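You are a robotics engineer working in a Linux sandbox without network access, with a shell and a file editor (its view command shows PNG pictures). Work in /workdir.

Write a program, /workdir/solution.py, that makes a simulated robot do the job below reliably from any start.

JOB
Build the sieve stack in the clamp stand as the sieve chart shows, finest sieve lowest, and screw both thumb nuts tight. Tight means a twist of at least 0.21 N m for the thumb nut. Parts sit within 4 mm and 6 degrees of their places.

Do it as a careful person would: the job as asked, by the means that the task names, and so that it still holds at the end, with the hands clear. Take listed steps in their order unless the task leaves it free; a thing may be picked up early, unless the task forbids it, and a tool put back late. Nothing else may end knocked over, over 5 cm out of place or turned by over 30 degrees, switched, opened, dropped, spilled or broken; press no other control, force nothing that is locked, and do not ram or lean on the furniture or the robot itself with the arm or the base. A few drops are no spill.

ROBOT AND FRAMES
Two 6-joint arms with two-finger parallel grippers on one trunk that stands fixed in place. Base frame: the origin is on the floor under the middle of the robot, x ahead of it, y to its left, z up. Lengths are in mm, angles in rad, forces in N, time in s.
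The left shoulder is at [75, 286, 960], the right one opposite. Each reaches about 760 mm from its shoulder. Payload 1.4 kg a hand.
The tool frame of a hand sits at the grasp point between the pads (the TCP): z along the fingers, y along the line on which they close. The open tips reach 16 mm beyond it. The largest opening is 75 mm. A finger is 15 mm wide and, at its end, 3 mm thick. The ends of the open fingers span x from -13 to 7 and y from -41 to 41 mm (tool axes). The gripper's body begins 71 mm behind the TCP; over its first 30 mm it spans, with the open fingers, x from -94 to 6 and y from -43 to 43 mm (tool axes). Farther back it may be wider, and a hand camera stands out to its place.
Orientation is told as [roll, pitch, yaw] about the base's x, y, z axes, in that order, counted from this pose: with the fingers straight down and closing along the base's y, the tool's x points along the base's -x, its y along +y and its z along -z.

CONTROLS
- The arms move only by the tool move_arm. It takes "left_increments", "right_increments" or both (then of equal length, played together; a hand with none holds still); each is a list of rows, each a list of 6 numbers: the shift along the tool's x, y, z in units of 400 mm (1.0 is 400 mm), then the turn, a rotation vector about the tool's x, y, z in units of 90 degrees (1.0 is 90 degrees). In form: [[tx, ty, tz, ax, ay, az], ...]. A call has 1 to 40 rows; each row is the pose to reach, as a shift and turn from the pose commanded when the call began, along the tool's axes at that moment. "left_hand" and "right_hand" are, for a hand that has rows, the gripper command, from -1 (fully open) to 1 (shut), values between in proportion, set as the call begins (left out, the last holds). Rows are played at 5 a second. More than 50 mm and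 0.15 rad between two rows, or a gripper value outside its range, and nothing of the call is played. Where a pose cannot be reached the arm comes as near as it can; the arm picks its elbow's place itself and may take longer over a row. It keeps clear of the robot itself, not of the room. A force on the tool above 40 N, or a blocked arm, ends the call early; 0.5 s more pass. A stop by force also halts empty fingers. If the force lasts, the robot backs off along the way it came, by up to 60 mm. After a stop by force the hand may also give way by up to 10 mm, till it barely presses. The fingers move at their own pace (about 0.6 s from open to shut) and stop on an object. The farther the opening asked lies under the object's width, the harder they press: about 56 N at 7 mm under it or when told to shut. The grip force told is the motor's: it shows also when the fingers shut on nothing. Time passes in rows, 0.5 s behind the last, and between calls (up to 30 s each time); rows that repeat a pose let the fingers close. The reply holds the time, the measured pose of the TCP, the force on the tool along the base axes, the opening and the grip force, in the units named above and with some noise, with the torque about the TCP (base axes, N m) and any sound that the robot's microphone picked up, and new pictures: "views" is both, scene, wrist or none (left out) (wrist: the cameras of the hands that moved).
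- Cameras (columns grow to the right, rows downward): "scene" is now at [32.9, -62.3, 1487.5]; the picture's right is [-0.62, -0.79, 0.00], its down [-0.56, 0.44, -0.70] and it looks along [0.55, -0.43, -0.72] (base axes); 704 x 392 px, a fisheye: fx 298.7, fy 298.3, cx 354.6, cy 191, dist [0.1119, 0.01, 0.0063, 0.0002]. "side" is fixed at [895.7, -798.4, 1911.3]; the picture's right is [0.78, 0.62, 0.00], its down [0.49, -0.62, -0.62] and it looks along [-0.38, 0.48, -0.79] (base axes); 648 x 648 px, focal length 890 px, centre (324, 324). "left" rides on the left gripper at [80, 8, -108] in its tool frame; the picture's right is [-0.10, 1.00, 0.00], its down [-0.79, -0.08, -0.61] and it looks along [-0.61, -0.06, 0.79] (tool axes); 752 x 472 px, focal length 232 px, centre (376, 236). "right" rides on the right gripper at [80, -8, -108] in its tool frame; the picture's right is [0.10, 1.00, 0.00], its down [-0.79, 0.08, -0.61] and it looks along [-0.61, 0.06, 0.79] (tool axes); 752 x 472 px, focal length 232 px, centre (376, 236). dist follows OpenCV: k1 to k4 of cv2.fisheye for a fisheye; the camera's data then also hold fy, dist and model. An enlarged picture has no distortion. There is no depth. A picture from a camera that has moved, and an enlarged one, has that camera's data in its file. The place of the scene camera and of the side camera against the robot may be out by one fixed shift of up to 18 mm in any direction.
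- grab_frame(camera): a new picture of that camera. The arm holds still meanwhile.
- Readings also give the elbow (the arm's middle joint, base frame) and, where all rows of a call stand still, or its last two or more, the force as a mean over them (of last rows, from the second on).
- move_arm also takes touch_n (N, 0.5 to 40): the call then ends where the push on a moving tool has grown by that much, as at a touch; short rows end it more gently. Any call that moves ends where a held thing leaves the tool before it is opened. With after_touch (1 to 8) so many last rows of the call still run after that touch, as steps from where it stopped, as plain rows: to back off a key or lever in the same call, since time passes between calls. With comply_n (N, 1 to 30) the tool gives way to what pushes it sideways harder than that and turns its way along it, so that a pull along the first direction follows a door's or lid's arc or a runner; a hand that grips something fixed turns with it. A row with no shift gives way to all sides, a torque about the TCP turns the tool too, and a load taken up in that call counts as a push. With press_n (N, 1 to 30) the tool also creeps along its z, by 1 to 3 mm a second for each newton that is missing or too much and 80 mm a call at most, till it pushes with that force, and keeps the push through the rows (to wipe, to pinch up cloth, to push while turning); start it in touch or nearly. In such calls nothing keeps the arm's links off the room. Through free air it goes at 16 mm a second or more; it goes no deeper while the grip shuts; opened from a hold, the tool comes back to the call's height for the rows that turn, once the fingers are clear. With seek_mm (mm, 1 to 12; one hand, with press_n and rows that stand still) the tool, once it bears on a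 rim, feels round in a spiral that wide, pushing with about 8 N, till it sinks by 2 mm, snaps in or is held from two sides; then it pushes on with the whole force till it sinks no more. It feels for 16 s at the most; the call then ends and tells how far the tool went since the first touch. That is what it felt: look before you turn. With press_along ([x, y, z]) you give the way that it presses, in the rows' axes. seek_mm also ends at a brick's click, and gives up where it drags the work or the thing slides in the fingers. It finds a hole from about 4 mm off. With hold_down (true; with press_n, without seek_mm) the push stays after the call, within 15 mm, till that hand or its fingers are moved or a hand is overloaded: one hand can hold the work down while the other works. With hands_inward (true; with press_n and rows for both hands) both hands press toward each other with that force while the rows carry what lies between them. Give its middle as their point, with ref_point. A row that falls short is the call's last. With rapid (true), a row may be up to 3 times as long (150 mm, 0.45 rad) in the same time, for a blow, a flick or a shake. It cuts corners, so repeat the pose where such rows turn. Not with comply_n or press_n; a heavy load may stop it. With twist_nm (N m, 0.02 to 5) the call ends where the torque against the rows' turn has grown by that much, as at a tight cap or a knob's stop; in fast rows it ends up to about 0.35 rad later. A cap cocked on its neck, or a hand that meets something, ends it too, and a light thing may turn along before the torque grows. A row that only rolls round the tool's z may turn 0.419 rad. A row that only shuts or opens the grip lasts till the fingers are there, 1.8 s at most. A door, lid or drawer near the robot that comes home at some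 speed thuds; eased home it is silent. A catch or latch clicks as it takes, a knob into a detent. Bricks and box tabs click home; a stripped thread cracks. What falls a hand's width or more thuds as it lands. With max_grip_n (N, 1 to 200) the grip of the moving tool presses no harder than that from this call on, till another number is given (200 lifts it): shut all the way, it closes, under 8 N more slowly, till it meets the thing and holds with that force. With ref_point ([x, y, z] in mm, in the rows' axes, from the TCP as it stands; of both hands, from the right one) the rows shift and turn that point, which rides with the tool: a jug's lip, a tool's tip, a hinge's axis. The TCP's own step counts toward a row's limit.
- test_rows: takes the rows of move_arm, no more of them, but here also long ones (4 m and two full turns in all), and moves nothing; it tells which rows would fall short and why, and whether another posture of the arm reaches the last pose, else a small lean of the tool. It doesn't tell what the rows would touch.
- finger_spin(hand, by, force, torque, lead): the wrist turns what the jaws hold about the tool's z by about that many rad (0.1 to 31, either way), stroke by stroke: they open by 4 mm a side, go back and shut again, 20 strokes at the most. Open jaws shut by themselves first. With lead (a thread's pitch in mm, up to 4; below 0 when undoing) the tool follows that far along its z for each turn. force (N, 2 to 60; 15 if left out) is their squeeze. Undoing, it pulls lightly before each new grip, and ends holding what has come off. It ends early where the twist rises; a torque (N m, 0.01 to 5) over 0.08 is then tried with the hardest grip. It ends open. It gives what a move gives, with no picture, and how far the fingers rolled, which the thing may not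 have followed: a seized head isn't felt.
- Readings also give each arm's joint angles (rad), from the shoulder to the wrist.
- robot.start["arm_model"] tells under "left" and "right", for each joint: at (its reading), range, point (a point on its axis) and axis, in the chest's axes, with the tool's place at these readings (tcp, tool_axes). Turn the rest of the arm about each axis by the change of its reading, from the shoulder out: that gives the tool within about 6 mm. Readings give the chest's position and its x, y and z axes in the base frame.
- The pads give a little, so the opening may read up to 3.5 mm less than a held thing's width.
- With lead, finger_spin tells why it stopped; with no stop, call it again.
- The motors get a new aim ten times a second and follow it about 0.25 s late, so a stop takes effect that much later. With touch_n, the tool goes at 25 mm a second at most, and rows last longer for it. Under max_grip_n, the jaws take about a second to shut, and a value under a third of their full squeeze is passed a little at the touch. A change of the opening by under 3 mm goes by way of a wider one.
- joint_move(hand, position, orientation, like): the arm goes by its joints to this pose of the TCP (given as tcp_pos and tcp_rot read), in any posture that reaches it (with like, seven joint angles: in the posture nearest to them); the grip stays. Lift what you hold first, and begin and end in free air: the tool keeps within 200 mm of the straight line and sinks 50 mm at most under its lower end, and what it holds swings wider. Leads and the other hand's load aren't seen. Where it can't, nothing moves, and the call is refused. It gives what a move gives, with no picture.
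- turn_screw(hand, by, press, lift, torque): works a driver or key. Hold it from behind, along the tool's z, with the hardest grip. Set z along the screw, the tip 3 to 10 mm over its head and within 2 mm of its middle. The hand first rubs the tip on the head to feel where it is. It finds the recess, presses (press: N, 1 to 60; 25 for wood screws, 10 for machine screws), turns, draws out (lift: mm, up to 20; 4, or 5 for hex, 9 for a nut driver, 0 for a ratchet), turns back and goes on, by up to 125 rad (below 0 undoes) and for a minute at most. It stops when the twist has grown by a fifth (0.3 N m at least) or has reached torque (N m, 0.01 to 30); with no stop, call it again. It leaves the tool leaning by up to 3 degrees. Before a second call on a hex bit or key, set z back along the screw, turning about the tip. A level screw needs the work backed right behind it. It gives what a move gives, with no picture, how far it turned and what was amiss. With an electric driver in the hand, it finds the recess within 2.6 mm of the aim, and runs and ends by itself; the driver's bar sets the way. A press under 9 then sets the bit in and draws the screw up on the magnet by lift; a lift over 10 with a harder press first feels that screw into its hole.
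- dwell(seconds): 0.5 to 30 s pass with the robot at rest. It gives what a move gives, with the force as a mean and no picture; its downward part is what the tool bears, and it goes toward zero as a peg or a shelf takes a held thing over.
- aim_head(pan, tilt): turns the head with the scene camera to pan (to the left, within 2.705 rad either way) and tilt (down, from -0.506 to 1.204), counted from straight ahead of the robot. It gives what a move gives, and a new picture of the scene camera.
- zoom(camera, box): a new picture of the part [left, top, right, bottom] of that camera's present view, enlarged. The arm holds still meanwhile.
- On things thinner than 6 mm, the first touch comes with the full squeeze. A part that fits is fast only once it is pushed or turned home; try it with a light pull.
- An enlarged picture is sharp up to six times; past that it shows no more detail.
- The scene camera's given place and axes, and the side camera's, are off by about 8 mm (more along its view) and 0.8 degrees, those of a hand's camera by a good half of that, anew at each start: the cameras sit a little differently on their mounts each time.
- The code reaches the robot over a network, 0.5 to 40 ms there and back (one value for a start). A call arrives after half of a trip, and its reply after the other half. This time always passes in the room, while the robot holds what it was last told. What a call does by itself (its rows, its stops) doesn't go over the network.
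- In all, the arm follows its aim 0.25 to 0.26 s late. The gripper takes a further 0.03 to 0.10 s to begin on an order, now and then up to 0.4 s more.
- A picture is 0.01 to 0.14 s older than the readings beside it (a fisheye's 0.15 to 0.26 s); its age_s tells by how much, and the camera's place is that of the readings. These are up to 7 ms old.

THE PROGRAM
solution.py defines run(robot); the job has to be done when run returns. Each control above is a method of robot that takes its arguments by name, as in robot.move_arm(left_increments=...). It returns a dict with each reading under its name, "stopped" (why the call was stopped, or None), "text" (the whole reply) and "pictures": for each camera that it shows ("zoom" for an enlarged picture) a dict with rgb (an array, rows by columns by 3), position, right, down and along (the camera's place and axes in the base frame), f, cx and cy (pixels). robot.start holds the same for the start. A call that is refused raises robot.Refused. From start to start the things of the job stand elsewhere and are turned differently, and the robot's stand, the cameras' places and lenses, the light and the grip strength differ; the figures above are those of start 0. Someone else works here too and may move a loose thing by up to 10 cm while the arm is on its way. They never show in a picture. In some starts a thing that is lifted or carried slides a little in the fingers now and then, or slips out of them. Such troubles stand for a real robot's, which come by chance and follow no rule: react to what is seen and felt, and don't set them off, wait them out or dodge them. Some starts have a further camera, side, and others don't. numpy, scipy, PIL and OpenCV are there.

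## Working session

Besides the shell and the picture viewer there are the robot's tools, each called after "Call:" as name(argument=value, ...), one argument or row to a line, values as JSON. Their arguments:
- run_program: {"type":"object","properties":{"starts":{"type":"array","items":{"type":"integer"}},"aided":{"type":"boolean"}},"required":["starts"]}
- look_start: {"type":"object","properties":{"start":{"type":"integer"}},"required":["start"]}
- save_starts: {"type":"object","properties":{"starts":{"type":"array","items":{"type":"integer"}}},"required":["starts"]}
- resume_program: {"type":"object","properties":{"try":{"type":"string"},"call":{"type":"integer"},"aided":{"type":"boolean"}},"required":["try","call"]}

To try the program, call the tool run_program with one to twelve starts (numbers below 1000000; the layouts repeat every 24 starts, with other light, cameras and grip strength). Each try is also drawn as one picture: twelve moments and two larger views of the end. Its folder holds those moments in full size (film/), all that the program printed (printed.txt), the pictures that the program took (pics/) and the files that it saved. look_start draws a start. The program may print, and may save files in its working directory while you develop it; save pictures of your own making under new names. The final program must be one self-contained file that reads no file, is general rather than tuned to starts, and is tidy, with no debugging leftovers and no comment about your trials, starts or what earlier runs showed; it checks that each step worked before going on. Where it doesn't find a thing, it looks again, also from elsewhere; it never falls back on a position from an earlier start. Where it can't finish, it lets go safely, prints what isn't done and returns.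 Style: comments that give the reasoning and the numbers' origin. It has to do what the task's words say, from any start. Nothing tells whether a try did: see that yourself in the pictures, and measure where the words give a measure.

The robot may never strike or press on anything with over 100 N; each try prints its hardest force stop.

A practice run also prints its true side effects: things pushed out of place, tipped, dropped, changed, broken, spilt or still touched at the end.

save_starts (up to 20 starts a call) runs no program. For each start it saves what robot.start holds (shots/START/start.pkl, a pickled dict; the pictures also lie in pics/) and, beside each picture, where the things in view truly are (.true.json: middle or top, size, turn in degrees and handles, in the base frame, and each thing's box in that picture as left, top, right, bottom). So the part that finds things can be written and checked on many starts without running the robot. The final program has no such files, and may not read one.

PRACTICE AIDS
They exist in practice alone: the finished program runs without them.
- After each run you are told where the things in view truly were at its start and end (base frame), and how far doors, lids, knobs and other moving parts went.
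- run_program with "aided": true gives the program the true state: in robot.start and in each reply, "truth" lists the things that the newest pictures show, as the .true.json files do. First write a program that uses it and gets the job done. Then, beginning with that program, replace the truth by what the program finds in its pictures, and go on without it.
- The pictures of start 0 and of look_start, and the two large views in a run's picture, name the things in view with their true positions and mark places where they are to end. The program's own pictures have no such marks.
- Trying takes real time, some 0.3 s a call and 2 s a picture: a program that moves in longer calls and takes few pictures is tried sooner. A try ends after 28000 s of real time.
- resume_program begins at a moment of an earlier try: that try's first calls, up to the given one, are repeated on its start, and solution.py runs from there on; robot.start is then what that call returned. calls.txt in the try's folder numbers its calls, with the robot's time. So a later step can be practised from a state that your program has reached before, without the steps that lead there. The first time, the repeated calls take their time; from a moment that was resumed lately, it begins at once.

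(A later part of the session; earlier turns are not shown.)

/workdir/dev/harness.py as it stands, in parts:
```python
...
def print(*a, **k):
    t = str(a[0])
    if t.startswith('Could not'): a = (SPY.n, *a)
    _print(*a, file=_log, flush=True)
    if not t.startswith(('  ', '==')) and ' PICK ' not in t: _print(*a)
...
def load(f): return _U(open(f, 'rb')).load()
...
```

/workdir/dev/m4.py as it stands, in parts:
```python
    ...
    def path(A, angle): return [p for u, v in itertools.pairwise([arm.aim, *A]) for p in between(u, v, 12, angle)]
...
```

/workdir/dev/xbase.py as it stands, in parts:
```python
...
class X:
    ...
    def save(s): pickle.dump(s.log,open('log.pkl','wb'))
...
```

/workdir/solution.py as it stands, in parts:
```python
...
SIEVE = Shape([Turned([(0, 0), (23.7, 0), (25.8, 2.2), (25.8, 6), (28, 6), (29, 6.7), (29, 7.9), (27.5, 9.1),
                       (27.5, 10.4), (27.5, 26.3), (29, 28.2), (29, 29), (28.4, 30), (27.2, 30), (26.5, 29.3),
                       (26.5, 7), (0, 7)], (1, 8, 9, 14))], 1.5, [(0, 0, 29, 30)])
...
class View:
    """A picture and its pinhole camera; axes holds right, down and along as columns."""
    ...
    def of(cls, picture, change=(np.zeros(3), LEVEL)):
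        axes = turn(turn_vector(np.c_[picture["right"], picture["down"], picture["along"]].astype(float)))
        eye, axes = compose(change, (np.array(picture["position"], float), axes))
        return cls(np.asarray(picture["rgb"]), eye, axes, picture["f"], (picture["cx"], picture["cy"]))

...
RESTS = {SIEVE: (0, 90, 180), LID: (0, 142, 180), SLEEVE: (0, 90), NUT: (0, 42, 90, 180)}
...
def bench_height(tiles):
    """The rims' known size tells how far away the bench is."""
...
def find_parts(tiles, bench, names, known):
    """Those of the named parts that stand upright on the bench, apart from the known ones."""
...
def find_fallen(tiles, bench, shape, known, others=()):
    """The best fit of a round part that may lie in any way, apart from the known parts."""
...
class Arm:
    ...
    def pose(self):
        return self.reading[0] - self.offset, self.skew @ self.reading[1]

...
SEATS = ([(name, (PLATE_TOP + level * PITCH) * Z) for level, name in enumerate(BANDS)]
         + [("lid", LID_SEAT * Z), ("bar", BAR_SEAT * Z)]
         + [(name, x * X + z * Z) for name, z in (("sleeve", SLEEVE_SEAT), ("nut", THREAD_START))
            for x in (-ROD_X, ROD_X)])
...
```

```bash
cd /workdir && cat src/b_shapes.py src/c_vision.py
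```

```text
# ---------------------------------------------------------------------------
# Shapes: each body tells which edges it shows to an eye, and what it hides.
# ---------------------------------------------------------------------------

class Turned:
    """A body of revolution. The profile (r, z) runs up the outside and back
    down the inside; creases numbers the corners that show even face on."""

    def __init__(self, profile, creases):
        self.start = np.array(profile, float)
        self.end = np.roll(self.start, -1, 0)
        self.normal = unit((self.end - self.start)[:, ::-1] * (1, -1))
        self.creases = creases
        radius, top = self.start.max(0)
        self.box = Hull(list(itertools.product((-radius, radius), (-radius, radius), (self.start[0, 1], top))))

    def edges(self, eye, step):
        reach, facing = norm(eye[:2]) + 1e-9, bearing(eye)
        for i, (r, z) in enumerate(self.start):
            before, after = self.normal[i - 1], self.normal[i]
            if r > 0:
                angle = np.arange(0, 2 * np.pi, step / r)
                view = np.c_[reach * np.cos(angle - facing) - r, np.full(len(angle), eye[2] - z)]
                fronts = (view @ before > 0).astype(int) + (view @ after > 0)
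                convex = before[0] * after[1] > before[1] * after[0]
                angle = angle[(fronts == 1) & convex | (fronts == 2) & (i in self.creases)]
                out = np.c_[np.cos(angle), np.sin(angle), 0 * angle]
                yield r * out + z * Z, np.cross(Z, out)
            # A wall's outline runs where the view grazes it.
            length = norm(self.end[i] - self.start[i])
            if after[0] > 0.5 and length > 2:
                cosine = (r - after[1] / after[0] * (eye[2] - z)) / reach
                for side in (-1, 1) if abs(cosine) < 1 else ():
                    out = ahead(facing + side * np.arccos(cosine))
                    along = after[0] * Z - after[1] * out
                    yield line_points(r * out + z * Z, along, length, step)

    def hides(self, points, eye):
        ray = unit(eye - points)[:, None]
        p = points[:, None]
        (r0, z0), (r1, z1) = self.start.T, self.end.T
        level = z0 == z1
        slope = (r1 - r0) / np.where(level, 1, z1 - z0)
        # Hits within 1.5 mm are the edge's own surface.
        near, far = 1.5, norm(eye - points)[:, None]
        with np.errstate(all="ignore"):
            t = (z0 - p[..., 2]) / ray[..., 2]
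            r = norm(p[..., :2] + t[..., None] * ray[..., :2])
            hit = level & (t > near) & (t < far) & ((r - r0) * (r - r1) < 0)
            radius, growth = r0 + slope * (p[..., 2] - z0), slope * ray[..., 2]
            a = (ray[..., :2] ** 2).sum(-1) - growth ** 2
            b = (ray[..., :2] * p[..., :2]).sum(-1) - radius * growth
            root = np.sqrt(b * b - a * ((p[..., :2] ** 2).sum(-1) - radius ** 2))
            for t in ((root - b) / a, (-root - b) / a):
                z = p[..., 2] + t * ray[..., 2]
                hit |= ~level & (t > near) & (t < far) & ((z - z0) * (z - z1) < 0)
        return hit.any(1)


class Hull:
    """A convex body that only hides things."""

    def __init__(self, corners):
        self.planes = np.unique(ConvexHull(corners).equations.round(6), axis=0)
        self.box = self

    def edges(self, eye, step):
        return ()

    def hides(self, points, eye):
        depth = points @ self.planes[:, :3].T + self.planes[:, 3]
        rate = unit(eye - points) @ self.planes[:, :3].T + 1e-12
        t = -depth / rate
        enter = np.where(rate < 0, t, 1.5).max(1)
        return np.where(rate > 0, t, 1e9).min(1) > enter + 0.1


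class Block(Hull):
    """A box with upright bores, given as (x, radius)."""

    def __init__(self, size, bores=()):
        self.half = np.array(size) / 2
        self.middle = self.half * Z
        self.bores = bores
        super().__init__([self.middle + self.half * s for s in itertools.product((-1, 1), repeat=3)])

    def edges(self, eye, step):
        eye = eye - self.middle
        for k, s, t in itertools.product(range(3), (-1, 1), (-1, 1)):
            i, j = (k + 1) % 3, (k + 2) % 3
            if s * eye[i] > self.half[i] or t * eye[j] > self.half[j]:
                corner = self.middle + self.half * (s * LEVEL[i] + t * LEVEL[j] - LEVEL[k])
                yield line_points(corner, LEVEL[k], 2 * self.half[k], step)
        for x, r in self.bores if abs(eye[2]) > self.half[2] else ():
            angle = np.arange(0, 2 * np.pi, step / r / 2)
            out = np.c_[np.cos(angle), np.sin(angle), 0 * angle]
            yield self.middle + x * X + np.sign(eye[2]) * self.half * Z + r * out, np.cross(Z, out)


class Wire:
    """A fixed outline, for a body that is always seen from the same side."""

    def __init__(self, corners):
        self.corners = np.array(corners, float)
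        self.box = self

    def edges(self, eye, step):
        return [line_points(a, unit(b - a), norm(b - a), step) for a, b in itertools.pairwise(self.corners)]

    def hides(self, points, eye):
        return np.zeros(len(points), bool)


def line_points(start, along, length, step):
    n = max(1, round(length / step))
    return start + np.outer((np.arange(n) + 0.5) * length / n, along), np.tile(along, (n, 1))


class Shape:
    """Bodies that move as one. step is the spacing of the edge samples, and posts are upright
    cylinders (x, y, radius, height) that cover it, to keep clear of. Each body has
    its place in the shape's frame, and a play by which it may slide sideways from there."""

    def __init__(self, bodies, step, posts=(), places=0.0, plays=0.0):
        self.bodies, self.step, self.posts = bodies, step, posts
        self.places, self.plays = np.zeros((len(bodies), 3)) + places, np.zeros(len(bodies)) + plays

    def joined(self, other, at, play):
        """This shape with another one set on it."""
        return Shape(self.bodies + other.bodies, self.step,
                     self.posts + [(x + at[0], y + at[1], r, top + at[2]) for x, y, r, top in other.posts],
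                     np.r_[self.places, other.places + at], np.r_[self.plays, other.plays + play])

    def hides(self, pose, points, eye):
        points, eye = (points - pose[0]) @ pose[1], (eye - pose[0]) @ pose[1]
        hidden = np.zeros(len(points), bool)
        for body, at in zip(self.bodies, self.places):
            # Only lines of sight that pass through the body's box need a closer look.
            ask = np.flatnonzero(~hidden & body.box.hides(points - at, eye - at))
            hidden[ask] = body.hides(points[ask] - at, eye - at)
        return hidden

    def edges(self, pose, eye, others=()):
        """Points and tangents, in the shape's frame, and the bodies' numbers, of the edges
        that the eye sees past the shape itself and past others, a list of (shape, pose)."""
        found = [(points + at, tangents, np.full(len(points), number))
                 for number, (body, at) in enumerate(zip(self.bodies, self.places))
                 for points, tangents in body.edges((eye - pose[0]) @ pose[1] - at, self.step)]
        edges = [np.concatenate(column) for column in zip(*found)]
        for shape, where in [(self, pose), *others]:
            seen = ~shape.hides(where, pose[0] + edges[0] @ pose[1].T, eye)
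            edges = [column[seen] for column in edges]
        return edges


# The parts' sizes, as measured on the parts. Each frame sits under the middle
# of its part; the bar's and the stand's x runs through both holes or rods.
ROD_X, ROD_TOP, PLATE_TOP = 58.0, 246.0, 14.0
ROD_SHOULDER = 221.0  # where the thread ends and the plain, thicker rod begins
SPIGOT = 6.0  # how deep a sieve or the lid sits in the sieve below
PITCH = 30.0 - SPIGOT
LID_SEAT = PLATE_TOP + 7 * PITCH
BAR_SEAT = LID_SEAT + 22
SLEEVE_SEAT = BAR_SEAT + 12
NUT_SEAT = SLEEVE_SEAT + 16
THREAD_START = ROD_TOP - 7  # a nut slides on this far before its thread takes

ROD = Turned([(0, PLATE_TOP), (3.95, PLATE_TOP), (3.95, ROD_SHOULDER), (3.7, ROD_SHOULDER), (3.7, ROD_TOP - 1),
              (2.7, ROD_TOP), (0, ROD_TOP)], (2,))
RING = Turned([(26.8, PLATE_TOP), (30.5, PLATE_TOP), (30.5, 19), (26.8, 19)], range(4))
STAND = Shape([ROD, ROD, Block((149.5, 75, 12)), RING], 2.5,
              [(x, y, 29, 19) for x in (-52, 0, 52) for y in (-15, 15)]
              + [(x, 0, 4, ROD_TOP) for x in (-ROD_X, ROD_X)], [-ROD_X * X, ROD_X * X, 2 * Z, 0 * Z])
SIEVE = Shape([Turned([(0, 0), (23.7, 0), (25.8, 2.2), (25.8, 6), (28, 6), (29, 6.7), (29, 7.9), (27.5, 9.1),
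                       (27.5, 10.4), (27.5, 26.3), (29, 28.2), (29, 29), (28.4, 30), (27.2, 30), (26.5, 29.3),
                       (26.5, 7), (0, 7)], (1, 8, 9, 14))], 1.5, [(0, 0, 29, 30)])
LID = Shape([Turned([(0, 0), (24, 0), (25.8, 2.2), (25.8, 6), (29, 6), (29, 8), (12, 8), (12, 21.2), (11.2, 22),
                     (0, 22)], (1, 5, 6, 7))], 1.2, [(0, 0, 29, 8), (0, 0, 12, 22)])
BAR = Shape([Block((144, 24, 12), [(-ROD_X, 5.15), (ROD_X, 5.15)])], 2.0, [(x, 0, 14, 12) for x in range(-60, 61, 15)])
SLEEVE = Shape([Turned([(5, 0), (9.5, 0), (10, 0.5), (10, 15.5), (9.5, 16), (5, 16)], (3, 5))],
               0.6, [(0, 0, 10, 16)])
NUT = Shape([Turned([(4.2, 0), (7.5, 0), (8, 0.5), (8, 5), (13, 5), (14, 6), (14, 14), (13, 15), (4.2, 15)],
                    (0, 1, 4, 6, 8))], 0.7, [(0, 0, 14, 15)])

# A finger in the tool frame: corners (x, z) of its wedge, and its thickness at each.
FINGER = [(7, 16, 2.5), (-4.5, 16, 2.5), (-55, -45, 20), (-92, -55, 24), (-92, -65, 26), (7, -65, 26)]
# The outline that the fully open fingers show to their own camera.
FINGERTIPS = Shape([Wire(np.array([(7, 44.9, -12), (7, 43, -1.6), (7, 40, 15), (7, 37.5, 16), (-4.5, 37.5, 16),
                                   (-18, 37.5, 0.9)]) * (1, side, 1)) for side in (-1, 1)], 0.7)


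def gripper(gap):
    """The fingers at this opening, and the body behind them."""
    return Shape([Hull([(x, side * (gap / 2 + k * thick), z) for x, z, thick in FINGER for k in (0, 1)])
                  for side in (-1, 1)] + [Hull(list(itertools.product((-94, 6), (-43, 43), (-101, -71))))], 1.0)


# ---------------------------------------------------------------------------
# Seeing: lay a shape's edges onto the edges in a picture.
# ---------------------------------------------------------------------------

DIRECTIONS = 12  # edge directions that the coarse search tells apart
SURE = 0.55  # a true outline finds edges along half to three quarters of its length
FAINT = 0.06  # an edge counts by half where the brightness changes by this share a pixel
PLAIN = (BAR, SLEEVE, NUT)  # small or straight outlines are the most easily mistaken


def shrunk(picture, scale):
    return cv2.resize(picture, None, fx=scale, fy=scale, interpolation=cv2.INTER_AREA)


class View:
    """A picture and its pinhole camera; axes holds right, down and along as columns."""

    def __init__(self, rgb, eye, axes, f, centre):
        self.rgb, self.eye, self.axes, self.f, self.centre = rgb, eye, axes, f, np.array(centre, float)
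        self.smooth = cv2.GaussianBlur(rgb.astype(np.float32), (0, 0), 0.8)
        self.maps = {}

    @classmethod
    def of(cls, picture, change=(np.zeros(3), LEVEL)):
        axes = turn(turn_vector(np.c_[picture["right"], picture["down"], picture["along"]].astype(float)))
        eye, axes = compose(change, (np.array(picture["position"], float), axes))
        return cls(np.asarray(picture["rgb"]), eye, axes, picture["f"], (picture["cx"], picture["cy"]))

    def pixels(self, points):
        local = (points - self.eye) @ self.axes
        return self.centre - 0.5 + self.f * local[..., :2] / np.maximum(local[..., 2:], 1.0)

    def shows(self, pixels, border=0):
        return ((pixels >= border) & (pixels <= np.array(self.rgb.shape[1::-1]) - 1 - border)).all(-1)

    def colours(self, pixels):
        grid = pixels.reshape(len(pixels), -1, 2).astype(np.float32)
        found = cv2.remap(self.smooth, grid, None, cv2.INTER_LINEAR, borderMode=cv2.BORDER_REPLICATE)
        return found.reshape(*pixels.shape[:-1], 3)

    def outline(self, pose, points, tangents):
        """Where edge points appear, and the edges' normals there."""
        world = pose[0] + points @ pose[1].T
        pixels = self.pixels(world)
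        along = unit(self.pixels(world + 0.1 * tangents @ pose[1].T) - pixels)
        return pixels, along[:, ::-1] * (1, -1)

    def edge_maps(self, scale):
        """For each direction, a shrunken map of how clearly an edge runs that way. Edges are found at a finer
        scale and thinned to their crests, so that close ones stay apart and soft shadows count for little."""
        finer = min(1.0, 2.5 * scale)
        small = np.log(shrunk(self.smooth, finer) + 20)  # so that edges in the shade count too
        gx, gy = (cv2.Sobel(small, cv2.CV_32F, i, 1 - i, scale=1 / 8) for i in (1, 0))
        xx, xy, yy = (np.einsum("ijk,ijk->ij", a, b) for a, b in ((gx, gx), (gx, gy), (gy, gy)))
        ways = np.float32([ahead(k * np.pi / DIRECTIONS)[:2] for k in range(DIRECTIONS)])
        slopes = [np.sqrt(np.abs(c * c * xx + 2 * c * s * xy + s * s * yy)) for c, s in ways]
        maps = []
        for k, (across, step) in enumerate(zip(slopes, ways.round().astype(int))):
            crest = across >= np.maximum(np.roll(across, step, (1, 0)), np.roll(across, -step, (1, 0)))
            clear = crest * np.maximum(across - 1.5 * slopes[k - DIRECTIONS // 2], 0) / (across + FAINT)
            spread = cv2.GaussianBlur(shrunk(cv2.dilate(clear, np.ones((3, 3))), scale / finer), (0, 0), 0.6)
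            maps.append(np.pad(spread[1:-1, 1:-1], 1))
        return np.array(maps)

    def edge_peaks(self, pixels, normals, span):
        """Offsets and clearness (0 to 1) of all edges within span pixels along each normal."""
        offsets = np.arange(-span - 2, span + 3)
        line = pixels[:, None] + offsets[:, None] * normals[:, None]
        sideways = (normals[:, ::-1] * (1, -1))[:, None]
        profile = sum(self.colours(line + k * sideways) for k in (-1.5, 0, 1.5)) / 3
        slope = norm(profile[:, 2:] - profile[:, :-2]) / 2
        before, here, after = slope[:, :-2], slope[:, 1:-1], slope[:, 2:]
        peak = (here >= before) & (here > after)
        exact = offsets[2:-2] + peak * (after - before) / np.maximum(4 * here - 2 * before - 2 * after, 1e-6)
        contrast = (here / (profile[:, 2:-2].mean(-1) + 25)) ** 2
        return exact, peak * contrast / (contrast + FAINT ** 2)


def direction_bins(normals):
    return np.round(bearing(normals.T) * DIRECTIONS / np.pi).astype(int) % DIRECTIONS


class Fit:
    """A pose found in a picture. support is the share of the outline that
    lies on edges, and slides tells how far each body lies from its place."""

    def __init__(self, pose, support, slides=None):
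        self.pose, self.support, self.slides = pose, support, slides


def chance_support(shape):
    """The support that an outline can find on mere clutter."""
    return 0.44 if shape in PLAIN else 0.34


def refine(view, shape, pose, guess, spread, others=(), start=1.2):
    """Pull the outline onto the edges near it, from start mm away down to a pixel.
    spread (along and about its own x, y and z) is how far the truth may lie from guess."""
    slides = np.zeros_like(shape.places)
    prior = 1 / np.square(np.r_[spread, np.repeat(shape.plays, 2)] + 1e-4)
    for stage, width in enumerate(start * np.array([1, 1, 0.7, 0.5, 0.35, 0.25, 0.15, 0.1])):
        if stage in (0, 3):
            edges = shape.edges(pose, view.eye, others)
            shown = view.shows(view.pixels(pose[0] + edges[0] @ pose[1].T), 4)
            if shown.sum() < 15:
                return Fit(pose, 0.0)
            points, tangents, owners = (column[shown] for column in edges)
            pivot = points.mean(0)
        middle, world = pose[0] + pose[1] @ pivot, pose[0] + (points + slides[owners]) @ pose[1].T
        pixels, normals = view.outline(pose, points + slides[owners], tangents)
        sigma = max(width * view.f / norm(middle - view.eye), 0.9)
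        offsets, clearness = view.edge_peaks(pixels, normals, int(2.5 * sigma) + 1)
        share = clearness * np.exp(-0.5 * (offsets / sigma) ** 2)
        miss = (share * offsets).sum(1) / (share.sum(1) + 1e-9)
        # Neighbouring samples err together, so each counts as good to 2 px only.
        weight = share.max(1) / max(2.0, sigma) ** 2
        moves = [*pose[1].T, *(np.cross(axis, world - middle) for axis in pose[1].T)]
        rates = np.stack([((view.pixels(world + 1e-3 * m) - pixels) * normals).sum(1) / 1e-3 for m in moves], 1)
        sliding = np.eye(len(slides))[owners, :, None] * rates[:, None, :2]
        rates = np.c_[rates, sliding.reshape(len(rates), -1)]
        lack = np.r_[(guess[0] + guess[1] @ pivot - middle) @ pose[1], turn_vector(pose[1].T @ guess[1]),
                     -slides[:, :2].ravel()]
        step = np.linalg.solve(np.diag(prior) + rates.T @ (rates * weight[:, None]),
                               prior * lack + rates.T @ (miss * weight))
        axes = pose[1] @ turn(step[3:6])
        pose = middle + pose[1] @ step[:3] - axes @ pivot, axes
        slides[:, :2] += step[6:].reshape(-1, 2)
    return Fit(pose, share.max(1).mean(), slides)


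def search(view, edges, guess, reach, angles, grain, count):
    """Try all poses within reach mm and these angles of guess, in steps of grain mm.
    Returns the best ones whose outlines differ in the picture."""
    points, tangents = edges
    pivot = points.mean(0)
    size = np.percentile(norm(points - pivot), 90)
    middle = guess[0] + guess[1] @ pivot
    scale = min(1.0, round((middle - view.eye) @ view.axes[:, 2] / view.f / grain, 2))
    if scale not in view.maps:
        view.maps[scale] = view.edge_maps(scale)
    maps = view.maps[scale]

    def steps(limit, step):
        n = int(limit / step + 0.5)
        return np.arange(-n, n + 1) * step

    # The steps in depth and angle shift the outline's far points by 1.2 and 2 grains.
    deep = 1.2 * grain * norm(middle - view.eye) / size
    shifts = np.array(list(itertools.product(*[steps(reach, grain)] * 2, steps(reach, deep))))
    shifts = shifts[norm(shifts) < reach + deep / 2] @ turn_onto(Z, unit(middle - view.eye)).T
    found = []
    for vector in itertools.product(*(steps(angle, 2 * grain / size) for angle in angles)):
        axes = guess[1] @ turn(vector)
        _, normals = view.outline((middle, axes), points - pivot, tangents)
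        x, y, z = (np.float32((middle - view.eye + (points - pivot) @ axes.T) @ view.axes).T[:, :, None]
                   + np.float32(shifts @ view.axes).T[:, None])
        gain = np.float32(view.f * scale) / np.maximum(z, 1)
        u, v = (np.clip(np.int32(w * gain + np.float32(centre * scale)), 0, n - 1)
                for w, centre, n in zip((x, y), view.centre, maps.shape[:0:-1]))
        scores = maps[direction_bins(normals)[:, None], v, u].mean(0)
        top = np.argsort(-scores)[:12]
        found += zip(scores[top], zip(middle + shifts[top] - axes @ pivot, itertools.repeat(axes)))
    found.sort(key=lambda f: -f[0])
    best, outlines = [], []
    for score, pose in found:
        if len(best) == count or score < 0.75 * found[0][0]:
            break
        outline = view.pixels(pose[0] + points @ pose[1].T)
        if all(norm(outline - other).mean() > 1.5 / scale for other in outlines):
            best.append(pose)
            outlines.append(outline)
    return best


def locate(view, shape, guess, reach, tilt, yaw=0.0, others=()):
    """Find a shape that lies within reach mm, tilt and yaw of guess. A wide search goes in coarse steps;
    as rims show several edges within 2 mm, each of its finds is then followed up in fine ones."""
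    points, tangents, _ = shape.edges(guess, view.eye, others)
    shown = np.flatnonzero(view.shows(view.pixels(guess[0] + points @ guess[1].T)))
    if len(shown) < 15:
        return Fit(guess, 0.0)
    some = shown[np.linspace(0, len(shown) - 1, 110).astype(int)]
    edges, angles = (points[some], tangents[some]), np.array([tilt, tilt, yaw])
    fine = min(0.45 * shape.step, 0.8)
    grain = max(fine, reach / 15)
    poses = search(view, edges, guess, reach, angles, grain, 5)
    if grain > 1.3 * fine:
        poses = [near for pose in poses
                 for near in search(view, edges, pose, 2.5 * grain, np.minimum(angles, 1.2 * DEG), fine, 1)]
    spread = np.r_[[reach] * 3, angles] / 2
    return max((refine(view, shape, pose, guess, spread, others, fine) for pose in poses),
               key=lambda fit: fit.support)


def locate_widening(view, shape, guess, reach, tilt, yaw, others):
    """Like locate, but where the find is not sure, a search twice as wide gets its chance too."""
    fit = locate(view, shape, guess, reach, tilt, yaw, others)
    if fit.support > SURE:
        return fit
    wider = locate(view, shape, guess, min(2 * reach + 6, 55), min(2.5 * tilt, 12 * DEG), min(2.5 * yaw, 12 * DEG),
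                   others)
    return wider if wider.support > fit.support + (0.1 if shape in PLAIN else 0.03) else fit
```

```bash
cd /workdir && cat src/a_base.py src/e_arm.py
```

```text
"""Build the sieve stack in the clamp stand and tighten both thumb nuts.

The head camera finds the parts. Every grip and every fit is then guided by the
camera of the working hand, since the arm's readings are further off (some mm,
2 to 6 degrees) than the fits allow (1.5 to 2.5 mm). Lengths are in mm, angles
in rad, and a pose is a pair (position, axes as the columns of a matrix).
"""
import contextlib
import functools
import itertools
from collections import Counter, namedtuple

import cv2
import numpy as np
from scipy.optimize import linear_sum_assignment
from scipy.spatial import ConvexHull
from scipy.spatial.transform import Rotation

DEG = np.pi / 180
X, Y, Z = np.eye(3)
LEVEL = np.eye(3)
FINGERS_DOWN = np.diag([-1.0, 1.0, -1.0])


class Trouble(Exception):
    """A step did not work; the text says what was seen or felt."""


def turn(vector):
    return Rotation.from_rotvec(vector).as_matrix()


def turn_vector(axes):
    return Rotation.from_matrix(axes).as_rotvec()


def turn_onto(a, b):
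    """The smallest rotation that takes the unit vector a onto b."""
    axis = np.cross(a, b)
    return turn(unit(axis) * np.arctan2(norm(axis), a @ b))


def norm(v):
    return np.linalg.norm(v, axis=-1)


def unit(v):
    return v / (norm(v)[..., None] + 1e-12)


def at_most(v, length):
    return min(norm(v), length) * unit(v)


def flat(v):
    return v * (1, 1, 0)


def bearing(v):
    return np.arctan2(v[1], v[0])


def ahead(yaw):
    return np.array([np.cos(yaw), np.sin(yaw), 0.0])


def wrap(angle, period=2 * np.pi):
    return (angle + period / 2) % period - period / 2


def lean(axes):
    return np.arccos(np.clip(axes[2, 2], -1, 1))


def compose(a, b):
    """Pose b, given in the frame of pose a, in the frame that a is given in."""
    return a[0] + a[1] @ b[0], a[1] @ b[1]


def inverse(pose):
    return -pose[1].T @ pose[0], pose[1].T


def hand_axes(yaw, tilt):
    """Tool axes with the fingers leaning by tilt from straight down toward yaw."""
    return turn(Z * yaw) @ turn(-Y * tilt) @ FINGERS_DOWN


# ---------------------------------------------------------------------------
# The arms: reach, clearance, moves and the hand's camera.
# ---------------------------------------------------------------------------

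# Link lengths from robot.start["arm_model"]: the first joint's place, then the
# offset to the shoulder, upper arm, cranked forearm, wrist, hand, and the TCP
# beside the hand's axis.
ARM_BASE = np.array([60.0, 300.0, 960.0])
SHOULDER, UPPER_ARM, FOREARM, CRANK = 20.0, 264.0, np.hypot(245, 60), np.arctan2(60, 245)
WRIST, HAND, TCP_ASIDE = 73.95, 166.4, 44.0
# The joints' ranges, less 0.03 for the lead of the commands. The
# elbow stays open enough for the wrist to pass the shoulder.
LOWEST = np.array([-2.5, -1.53, CRANK, -1.536, -1.536, -2.06])
HIGHEST = np.array([2.5, 2.06, 2.9, 1.536, 1.536, 2.06])
# Friction holds each joint this far behind its command, whichever way it goes.
STICKING = np.array([0.001, 0.0055, 0.0015, 0.013, 0.009, 0.009])
MOST_SAG = STICKING + 0.01
STIFFNESS = np.array([400, 400, 400, 13, 13, 8.5])  # N m a rad, from how the joints yield under a known force
WIDEST = 75.0
# Posts (x, y, top, radius) that cover the trunk's beam and the arms' feet on it.
TRUNK = np.array([(0, y, 850, 158) for y in range(-360, 361, 60)] + [(60, y, 1020, 52) for y in (-300, 300)])


def posture(base, pose):
    """The six joint angles for a pose, and how many mm more the arm could stretch.
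    Toward a pose that is too far, the arm reaches with its elbow still bent by 0.2."""
    position, axes = pose
    wrist = position - HAND * axes[:, 2] - TCP_ASIDE * axes[:, 0] - base
    out = unit(flat(wrist))
    across = np.cross(Z, out)
    link = unit(axes[:, 2] - (axes[:, 2] @ across) * across)
    x, z = (wrist - WRIST * link) @ out - SHOULDER, (wrist - WRIST * link)[2]
    bend = np.arccos(np.clip((x * x + z * z - UPPER_ARM ** 2 - FOREARM ** 2) / (2 * UPPER_ARM * FOREARM), -1, 0.98))
    lift = np.arctan2(x, z) - np.arctan2(FOREARM * np.sin(bend), UPPER_ARM + FOREARM * np.cos(bend))
    unrolled = np.cross(across, link)
    joints = [bearing(out), lift, bend + CRANK, wrap(np.arctan2(link @ out, link[2]) - lift - bend - CRANK),
              np.arcsin(np.clip(axes[:, 2] @ across, -1, 1)),
              np.arctan2(np.cross(unrolled, axes[:, 0]) @ axes[:, 2], unrolled @ axes[:, 0])]
    return np.array(joints), UPPER_ARM + FOREARM - np.hypot(x, z)


def links(base, joints):
    """For six joint angles: the places of the elbow and of both wrist joints, and the hand's pose."""
    swing, lift, elbow, pitch, sideways, roll = joints
    out, across = ahead(swing), ahead(swing + 90 * DEG)
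    ways = np.array([np.sin(a) * out + np.cos(a) * Z for a in (lift, lift + elbow - CRANK, lift + elbow + pitch)])
    places = base + SHOULDER * out + np.cumsum(ways * [[UPPER_ARM], [FOREARM], [WRIST]], 0)
    unrolled, along = np.cross(across, ways[2]), np.cos(sideways) * ways[2] + np.sin(sideways) * across
    axes = turn(along * roll) @ np.c_[unrolled, np.cross(along, unrolled), along]
    return places, (places[2] + axes @ (TCP_ASIDE, 0, HAND), axes)


def reach_margin(base, pose):
    """How far a pose lies inside the arm's range, in 0.01 rad. A nearly stretched arm
    is unsteady, so a mm of stretch counts for less, and a folded elbow for more."""
    joints, stretch = posture(base, pose)
    return min(0.7 * stretch, *100 * np.delete(joints - LOWEST, 2), *100 * (HIGHEST - joints) * (1, 1, 2.5, 1, 1, 1))


@functools.cache
def hand_balls(side, gap):
    """Balls (x, y, z, radius) in the tool frame that cover the hand; the camera comes first."""
    balls = [(92, 9 * side, -122, 15)] + [(x, side * x / 10, -126, 8) for x in range(0, 80, 12)]
    balls += [(x, y, -86, 15) for x in (-79, -55, -33, -9) for y in (-28, 0, 28)]
    balls += [(-TCP_ASIDE, 0, -130, 42)]
    backs, depths, thicknesses = np.array(FINGER[4:0:-1]).T
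    for z in range(-65, 17, 9):
        back, thick = np.interp(z, depths, backs), np.interp(z, depths, thicknesses)
        balls += [(x, s * (gap / 2 + y), z, 0.5) for x in np.linspace(back, 7, int(2.7 - back / 10))
                  for y in (0, thick) for s in (-1, 1)]
    return np.array(balls)


def motor_balls(joints):
    """Balls in the tool frame that cover the motor on the back of
    the wrist, which is 56 mm square and ends 100 mm from its axis."""
    centres = np.array(list(itertools.product((-45, -65, -85), (-14, 14), (-14, 14))))
    centres = centres @ turn(-X * joints[4]) @ turn(Z * joints[5]) - (TCP_ASIDE, 0, HAND)
    return np.c_[centres, np.full(len(centres), 18)]


def between(a, b, step=20.0, angle=0.1):
    """Evenly spaced poses after a, up to b."""
    rotation = turn_vector(b[1] @ a[1].T)
    n = int(max(norm(b[0] - a[0]) / step, norm(rotation) / angle)) + 1
    return [(a[0] + (b[0] - a[0]) * k / n, turn(rotation * k / n) @ a[1]) for k in range(1, n + 1)]


def moved(pose, shift):
    return pose[0] + shift, pose[1]


def heading(axes):
    """The yaw of a hand."""
    return bearing(np.cross(axes[:, 1], Z))


class Arm:
    """One arm with its hand and camera. Poses are in the frame in which the parts were
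    found; the readings differ from it by offset and skew, which the camera keeps up to date."""

    def __init__(self, robot, name):
        self.robot, self.name, self.other = robot, name, None
        self.side = 1 if name == "left" else -1
        self.base = ARM_BASE * (1, self.side, 1)
        self.offset, self.skew = np.zeros(3), LEVEL
        self.sag = np.zeros(6)  # how far weight holds each joint off its command
        self.mount, self.calibrated = (np.zeros(3), LEVEL), False
        self.held = self.hold = None  # the part in the hand, and its pose in the tool frame
        self.openings = None  # the one that frees that part, and the one that holds it
        self.taken_at = None  # where that part stood, and the offset and skew there
        self.tilts_tried = []  # on the part that is to be fitted next
        self.free_height = 0.0  # the hand must rise to this before it may go anywhere else
        self.read(robot.start)
        self.aim = self.reading
        self.camera = View.of(robot.start["pictures"][name], inverse(self.reading))

    def read(self, reply):
        self.reading = (np.array(reply[self.name + "_tcp_pos"], float),
                        Rotation.from_euler("xyz", reply[self.name + "_tcp_rot"]).as_matrix() @ FINGERS_DOWN)
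        self.gap = reply[self.name + "_finger_gap"]
        self.torque = reply[self.name + "_wrist_torque"][2]
        self.from_camera = None

    @property
    def pose(self):
        return self.reading[0] - self.offset, self.skew @ self.reading[1]

    def as_read(self, pose):
        return pose[0] + self.offset, self.skew.T @ pose[1]

    def joints(self, pose):
        return np.clip(posture(self.base, self.as_read(pose))[0], LOWEST, HIGHEST)

    def reach(self, poses):
        return min(reach_margin(self.base, self.as_read(pose)) for pose in poses)

    def carrying(self, pose):
        """The hand's pose that holds the load at this one."""
        return compose(pose, inverse(self.hold))

    def leaning(self, pose):
        """The axes with which the load can be held at this pose. The arm is unsteady in the last 18 mm of
        its stretch, so there the load leans back by up to 4 degrees, which each rim and rod still takes."""
        for angle in np.arange(5) * DEG:
            axes = pose[1] @ turn(-angle * Y)
            if posture(self.base, self.as_read(self.carrying((pose[0], axes))))[1] > 18:
                break
        return axes

    def clearances(self, poses, gap, posts, bench, load=None):
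        """For each pose, how far the arm and its load (shape, hold) stay from the posts
        and the trunk, and the camera, which hangs under a tilted hand, from the bench."""
        posts = np.r_[posts, TRUNK - (*self.offset, 0)]
        balls = hand_balls(self.side, round(gap))
        if load:
            rim = [(*compose(load[1], (x * X + y * Y + radius * ahead(a), LEVEL))[0], 2)
                   for x, y, radius, _ in load[0].posts for a in np.arange(0, 2 * np.pi, 8 / radius)]
            balls = np.r_[balls, rim]
        found = []
        for pose in poses:
            joints = self.joints(pose)
            hand = np.r_[balls, motor_balls(joints)]
            elbow, *wrist = links(self.base - self.offset, joints)[0]
            at = np.r_[pose[0] + hand[:, :3] @ pose[1].T, wrist, np.linspace(wrist[0], elbow, 5)[1:3]]
            radii = np.r_[hand[:, 3], [52] * 4]  # wrist and forearm are up to 90 mm thick
            aside = norm(at[:, None, :2] - posts[:, :2]) - posts[:, 3]
            over = at[:, None, 2] - posts[:, 2]
            apart = np.where((aside > 0) & (over > 0), np.hypot(aside, over), np.maximum(aside, over))
            found.append((apart - radii[:, None]).min(initial=at[0, 2] - radii[0] - bench))
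        return np.array(found)

    def play(self, aims, opening=None, **options):
        """Command these poses, one a row."""
        if opening is not None:
            options[self.name + "_hand"] = 1 - 2 * opening / WIDEST
        aims = [aim for a, b in itertools.pairwise([self.aim, *aims]) for aim in between(a, b, 48, 0.145)]
        for first in range(0, len(aims), 40):
            steps = [compose(inverse(self.aim), aim) for aim in aims[first:first + 40]]
            options[self.name + "_increments"] = [np.r_[shift / 400, turn_vector(axes) / (90 * DEG)].tolist()
                                                  for shift, axes in steps]
            reply = self.robot.move_arm(**options)
            # After a stop both arms take the pose that they are in as their command, and swing back to it.
            cut_short = reply["stopped"] or any("out of reach" in key for key in reply)
            self.read(self.robot.dwell(seconds=1) if cut_short else reply)
            self.aim = self.reading if cut_short else aims[first + len(steps) - 1]
            if reply["stopped"]:
                self.other.read(reply)
                self.other.aim = self.other.reading
                if "left the tool" in reply["stopped"]:
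                    self.held = None
                    raise Trouble(f"the {self.name} hand has lost its hold")
                raise Trouble(f"the {self.name} arm was stopped ({reply['stopped']})")

    def move(self, *poses, step=12.0):
        """Go through these poses in straight lines, step mm a row. Left alone, friction and weight would
        put the hand up to 10 mm off, so each joint's command leads by what they take from it."""
        path = [self.pose]
        for pose in poses:
            path += between(path[-1], pose, step)
        joints = np.array([self.joints(pose) for pose in path])
        commands = joints[1:] + self.sag + STICKING * np.tanh(np.diff(joints, axis=0) / 0.0015)
        aims = [links(self.base, command)[1] for command in commands]
        self.play(aims + aims[-1:])
        # The sag is learnt in small steps, so that a hand that meets something does not come to press on it.
        sag = self.sag + 0.4 * np.clip(joints[-1] - self.joints(self.pose), -0.006, 0.006)
        self.sag = np.clip(sag, -MOST_SAG, MOST_SAG)
        # More than that shows that a stop has left the robot with another command than was thought.
        error = compose(inverse(aims[-1]), links(self.base, commands[-1] + self.sag - sag)[1])
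        self.aim = compose(self.aim, error)
        if norm(self.pose[0] - poses[-1][0]) > 25:
            raise Trouble(f"the {self.name} arm falls short")

    def pressing(self, aim, force):
        """The command that makes a hand which is held at aim push with this force."""
        joints = posture(self.base, aim)[0]
        levers = np.array([links(self.base, joints + 1e-3 * one)[1][0] - aim[0] for one in np.eye(6)])
        return links(self.base, np.clip(joints + levers @ force / STIFFNESS, LOWEST, HIGHEST))[1]

    def set_opening(self, opening, force=200):
        self.play([self.aim], opening, max_grip_n=force)

    def holding(self):
        """Whether something still keeps the fingers from the opening that they were told."""
        if self.held and abs(self.gap - self.openings[1]) < 2.5:
            self.held = None
        return self.held is not None

    def settle(self, goal, aside=1.0, up=2.0, tries=4):
        """Bring the hand within these distances of goal; each move scatters by about 0.6 mm."""
        for _ in range(tries):
            lack = goal[0] - self.pose[0]
            if norm(lack[:2]) < aside and abs(lack[2]) < up and norm(turn_vector(goal[1] @ self.pose[1].T)) < 1.2 * DEG:
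                break
            self.move(goal)

    def rise(self):
        self.settle(moved(self.pose, max(0, self.free_height - self.pose[0][2]) * Z), 5, 6, 2)

    def lower(self, goal):
        """Sink to goal in steps of 6 mm. Where the hand stays 6 mm
        behind, it presses with about 4 N; it then eases off and stops."""
        for pose in between(moved(goal, (self.pose[0] - goal[0]) * Z), goal, 6):
            self.move(pose)
            if (self.pose[0] - pose[0])[2] > 6:
                return self.move(self.pose)

    def route(self, goal, posts, bench):
        """Poses that lead to goal: straight if that is free, else drawn back or lifted on the way."""
        start = self.pose
        load = self.held and (self.held.shape, self.hold)

        high = max(start[0][2], goal[0][2])
        middle = between(start, goal, norm(goal[0] - start[0]) * 0.6 + 1e-6, 9)[0]
        if self.reach([middle]) < 5:  # the wrist must go the long way round
            middle = middle[0], links(self.base, (self.joints(start) + self.joints(goal)) / 2)[1][1]
        routes = [[goal], [moved(start, (high - start[0][2]) * Z), moved(goal, (high - goal[0][2]) * Z), goal]]
        for back, up, home in itertools.product((0, 50, 100, 150, 200, -50), (0, 40, 80), (self.base, -1e4 * X)):
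            a, b, c = (moved(pose, up * Z + back * unit(flat(home - pose[0]))) for pose in (start, middle, goal))
            routes += [[b, goal], [a, goal], [c, goal], [a, c, goal]]
        # 25 mm of room are wanted, less only near an end that has less itself.
        at_ends = self.clearances([start, goal], self.gap, posts, bench, load)
        best, most = None, -np.inf
        for route in routes:
            poses = [p for a, b in itertools.pairwise([start, *route]) for p in between(a, b, 15)]
            if self.reach(poses) > min(3, self.reach([start, goal]) - 1):
                room = self.clearances(poses, self.gap, posts, bench, load)
                distances = norm(np.array([[position - start[0], position - goal[0]] for position, _ in poses]))
                spare = (room - (at_ends - 3 + 0.15 * distances).min(1, initial=25)).min()
                if spare > most and room.min() > min(6, at_ends.min() - 4):
                    best, most = route, spare
                if most > 0:
                    break
        if best is None or self.reach([goal]) < 0:
            raise Trouble(f"the {self.name} arm has no free way")
        return best

    def outline(self, shape, pose):
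        """Points on the edges that a shape would show to the camera."""
        return pose[0] + shape.edges(pose, self.camera_pose()[0])[0] @ pose[1].T

    def view(self, points, margin):
        """An enlarged picture that shows these points, as far as the camera can, with margin mm around them."""
        to_camera = compose(self.mount, inverse(self.pose))
        points = to_camera[0] + points @ to_camera[1].T
        points = points[self.camera.shows(self.camera.pixels(points))]
        if not len(points):
            raise Trouble(f"the {self.name} hand's camera looks past its work")
        pixels = self.camera.pixels(points)
        size = np.array(self.camera.rgb.shape[1::-1])
        border = margin * self.camera.f / ((points - self.camera.eye) @ self.camera.axes[:, 2:])
        low, high = np.maximum((pixels - border).min(0), 0), np.minimum((pixels + border).max(0), size)
        half = size / 2 * np.clip(((high - low) / size).max(), 1 / 6, 0.98)
        middle = np.clip((low + high) / 2, half + 1, size - half - 1)
        box = np.r_[middle - half, middle + half].round().astype(int).tolist()
        picture = self.robot.zoom(camera=self.name, box=box)["pictures"]["zoom"]
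        view = View.of(picture)
        # A picture's camera pose disagrees with the hand's reading by up to 2 mm, so it
        # only serves to tell how far the arm has crept on since the first look from here.
        self.from_camera = self.from_camera or compose(inverse((view.eye, view.axes)), self.reading)
        self.reading = compose((view.eye, view.axes), self.from_camera)
        view.eye, view.axes = self.camera_pose()
        return view

    def camera_pose(self):
        return compose(compose(self.pose, inverse(self.mount)), (self.camera.eye, self.camera.axes))

    def calibrate_camera(self):
        """The camera sits up to 15 mm from where it is told; the open fingertips show where.
        Where they do not stand out, the hand is turned to put something else behind them."""
        self.set_opening(WIDEST)
        best = 0.6
        for yaw in (0, -30, 60, -90):
            if yaw:
                self.move((self.pose[0], turn(Z * yaw * DEG * self.side) @ self.pose[1]))
            tips = self.pose[0] + np.array([(7, 45, 16), (-18, -45, -12)]) @ self.pose[1].T
            fit = locate(self.view(tips, 20), FINGERTIPS, self.pose, 20, 0.5 * DEG, 0.5 * DEG)
            if fit.support > best:
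                self.mount = compose(self.mount, compose(inverse(self.pose), fit.pose))
                best, self.calibrated = fit.support, True
            if best > 0.75:
                break
        if not self.calibrated:
            raise Trouble(f"the {self.name} hand's camera does not make out its fingertips")

    def in_the_way(self):
        """What rides with the hand and hides things from its camera."""
        load = [(self.held.shape, compose(self.pose, self.hold))] if self.held else []
        return [(gripper(self.gap), self.pose)] + load

    def correct(self, seen, true):
        """Take it that a thing seen at one pose truly has the other: the hand is off by as much."""
        position, axes = compose(compose(true, inverse(seen)), self.pose)
        self.offset, self.skew = self.reading[0] - position, axes @ self.reading[1].T
```

```bash
cd /workdir && export OMP_NUM_THREADS=1 OPENBLAS_NUM_THREADS=1 && cat > /tmp/rp.py <<'E'
import sys,json,numpy as np
sys.path.insert(0,'/workdir')
from PIL import Image
import solution as S
from solution import *
def V(n,run='050_start250'):
    p=json.load(open(f'runs/{run}/pics/{n:03d}_zoom.json')); p['rgb']=np.array(Image.open(f'runs/{run}/pics/{n:03d}_zoom.png').convert('RGB'))
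    return View.of(p)
tiles=[V(n) for n in range(143,151)]
bench=bench_height([V(n) for n in range(5,13)]); print(bench)
parts=find_parts(tiles,bench,['stand']+[n for n,_ in SEATS[2:]],[])
for p in parts: print(p.name,p.pose[0].round(),round(p.support,2))
part=[p for p in parts if p.name.startswith('0.25')][0]
known=[p for p in parts if p is not part]
for n in (127,162,199,303,326):
    v=V(n)
    for db in (-8,-4,0,4,8):
        out=[]
        for rest in (0,90,180):
            S.RESTS[SIEVE]=(rest,)
            f=find_fallen([v],bench+db,SIEVE,known)
            out.append((rest,round(f.support,2),None if f.pose is None else f.pose[0].round().tolist()))
        print(n,db,out)
E
python3 /tmp/rp.py
```

```text
782.2023458013822
1 mm sieve [454.  22. 782.] 0.73
4 mm sieve [466. 235. 782.] 0.69
0.5 mm sieve [587. 203. 782.] 0.65
2 mm sieve [ 574. -149.  782.] 0.63
0.25 mm sieve [604.  -5. 782.] 0.52
bar [422. -98. 782.] 0.81
lid [ 465. -243.  782.] 0.65
nut [ 476. -134.  782.] 0.71
nut [ 429. -331.  782.] 0.71
sleeve [ 602. -219.  782.] 0.82
sleeve [413.  90. 782.] 0.74
127 -8 [(0, np.float64(0.69), [487.0, -311.0, 776.0]), (90, np.float64(0.34), [499.0, -322.0, 802.0]), (180, np.float64(0.54), [488.0, -311.0, 805.0])]
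127 -4 [(0, np.float64(0.68), [487.0, -311.0, 780.0]), (90, np.float64(0.32), [495.0, -312.0, 806.0]), (180, np.float64(0.56), [486.0, -311.0, 809.0])]
127 0 [(0, np.float64(0.68), [487.0, -311.0, 784.0]), (90, np.float64(0.3), [493.0, -311.0, 810.0]), (180, np.float64(0.56), [486.0, -311.0, 813.0])]
127 4 [(0, np.float64(0.51), [482.0, -312.0, 787.0]), (90, np.float64(0.29), [488.0, -312.0, 814.0]), (180, np.float64(0.56), [486.0, -311.0, 817.0])]
127 8 [(0, np.float64(0.49), [481.0, -312.0, 791.0]), (90, np.float64(0.28), [487.0, -312.0, 818.0]), (180, np.float64(0.55), [486.0, -311.0, 821.0])]
162 -8 [(0, np.float64(0.71), [487.0, -311.0, 776.0]), (90, np.float64(0.39), [501.0, -312.0, 802.0]), (180, np.float64(0.54), [488.0, -310.0, 805.0])]
162 -4 [(0, np.float64(0.7), [487.0, -311.0, 780.0]), (90, np.float64(0.32), [495.0, -300.0, 806.0]), (180, np.float64(0.55), [486.0, -310.0, 809.0])]
162 0 [(0, np.float64(0.69), [487.0, -311.0, 784.0]), (90, np.float64(0.3), [493.0, -309.0, 810.0]), (180, np.float64(0.55), [486.0, -310.0, 813.0])]
162 4 [(0, np.float64(0.5), [483.0, -311.0, 787.0]), (90, np.float64(0.29), [489.0, -312.0, 814.0]), (180, np.float64(0.55), [486.0, -310.0, 817.0])]
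162 8 [(0, np.float64(0.49), [481.0, -309.0, 791.0]), (90, np.float64(0.28), [487.0, -312.0, 818.0]), (180, np.float64(0.54), [486.0, -310.0, 821.0])]
199 -8 [(0, np.float64(0.66), [487.0, -310.0, 775.0]), (90, np.float64(0.33), [495.0, -311.0, 802.0]), (180, np.float64(0.53), [488.0, -310.0, 805.0])]
199 -4 [(0, np.float64(0.68), [487.0, -310.0, 780.0]), (90, np.float64(0.32), [462.0, -312.0, 810.0]), (180, np.float64(0.54), [486.0, -310.0, 809.0])]
199 0 [(0, np.float64(0.64), [487.0, -310.0, 784.0]), (90, np.float64(0.3), [492.0, -307.0, 810.0]), (180, np.float64(0.56), [605.0, -100.0, 812.0])]
199 4 [(0, np.float64(0.5), [482.0, -311.0, 787.0]), (90, np.float64(0.27), [488.0, -311.0, 814.0]), (180, np.float64(0.56), [599.0, -105.0, 816.0])]
199 8 [(0, np.float64(0.47), [481.0, -308.0, 791.0]), (90, np.float64(0.27), [488.0, -312.0, 818.0]), (180, np.float64(0.56), [594.0, -109.0, 820.0])]
303 -8 [(0, np.float64(0.66), [487.0, -308.0, 775.0]), (90, np.float64(0.39), [497.0, -310.0, 803.0]), (180, np.float64(0.51), [493.0, -308.0, 804.0])]
303 -4 [(0, np.float64(0.68), [487.0, -309.0, 780.0]), (90, np.float64(0.39), [496.0, -310.0, 807.0]), (180, np.float64(0.56), [487.0, -308.0, 809.0])]
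303 0 [(0, np.float64(0.66), [487.0, -309.0, 784.0]), (90, np.float64(0.36), [493.0, -310.0, 810.0]), (180, np.float64(0.57), [486.0, -308.0, 813.0])]
303 4 [(0, np.float64(0.67), [487.0, -308.0, 787.0]), (90, np.float64(0.32), [492.0, -310.0, 814.0]), (180, np.float64(0.56), [486.0, -308.0, 817.0])]
303 8 [(0, np.float64(0.52), [482.0, -309.0, 791.0]), (90, np.float64(0.29), [445.0, -317.0, 822.0]), (180, np.float64(0.56), [486.0, -308.0, 821.0])]
326 -8 [(0, np.float64(0.71), [487.0, -311.0, 776.0]), (90, np.float64(0.37), [499.0, -311.0, 802.0]), (180, np.float64(0.54), [488.0, -310.0, 805.0])]
326 -4 [(0, np.float64(0.7), [487.0, -311.0, 780.0]), (90, np.float64(0.35), [498.0, -311.0, 806.0]), (180, np.float64(0.56), [486.0, -310.0, 809.0])]
326 0 [(0, np.float64(0.7), [487.0, -311.0, 784.0]), (90, np.float64(0.32), [492.0, -308.0, 810.0]), (180, np.float64(0.56), [486.0, -310.0, 813.0])]
326 4 [(0, np.float64(0.51), [481.0, -309.0, 787.0]), (90, np.float64(0.29), [489.0, -309.0, 815.0]), (180, np.float64(0.57), [486.0, -310.0, 817.0])]
326 8 [(0, np.float64(0.5), [481.0, -309.0, 791.0]), (90, np.float64(0.27), [488.0, -312.0, 818.0]), (180, np.float64(0.55), [485.0, -310.0, 821.0])]
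```

```bash
cd /workdir && python3 -c "
from PIL import Image
fs=[127,162,136,131]
S=Image.new('RGB',(1504,944))
for i,n in enumerate(fs):
    im=Image.open(f'runs/050_start250/pics/{n}_zoom.png').convert('RGB'); print(im.size); S.paste(im,((i%2)*752,(i//2)*472))
S.save('/tmp/s.png')"
```

```text
(752, 472)
(752, 472)
(752, 472)
(752, 472)
```

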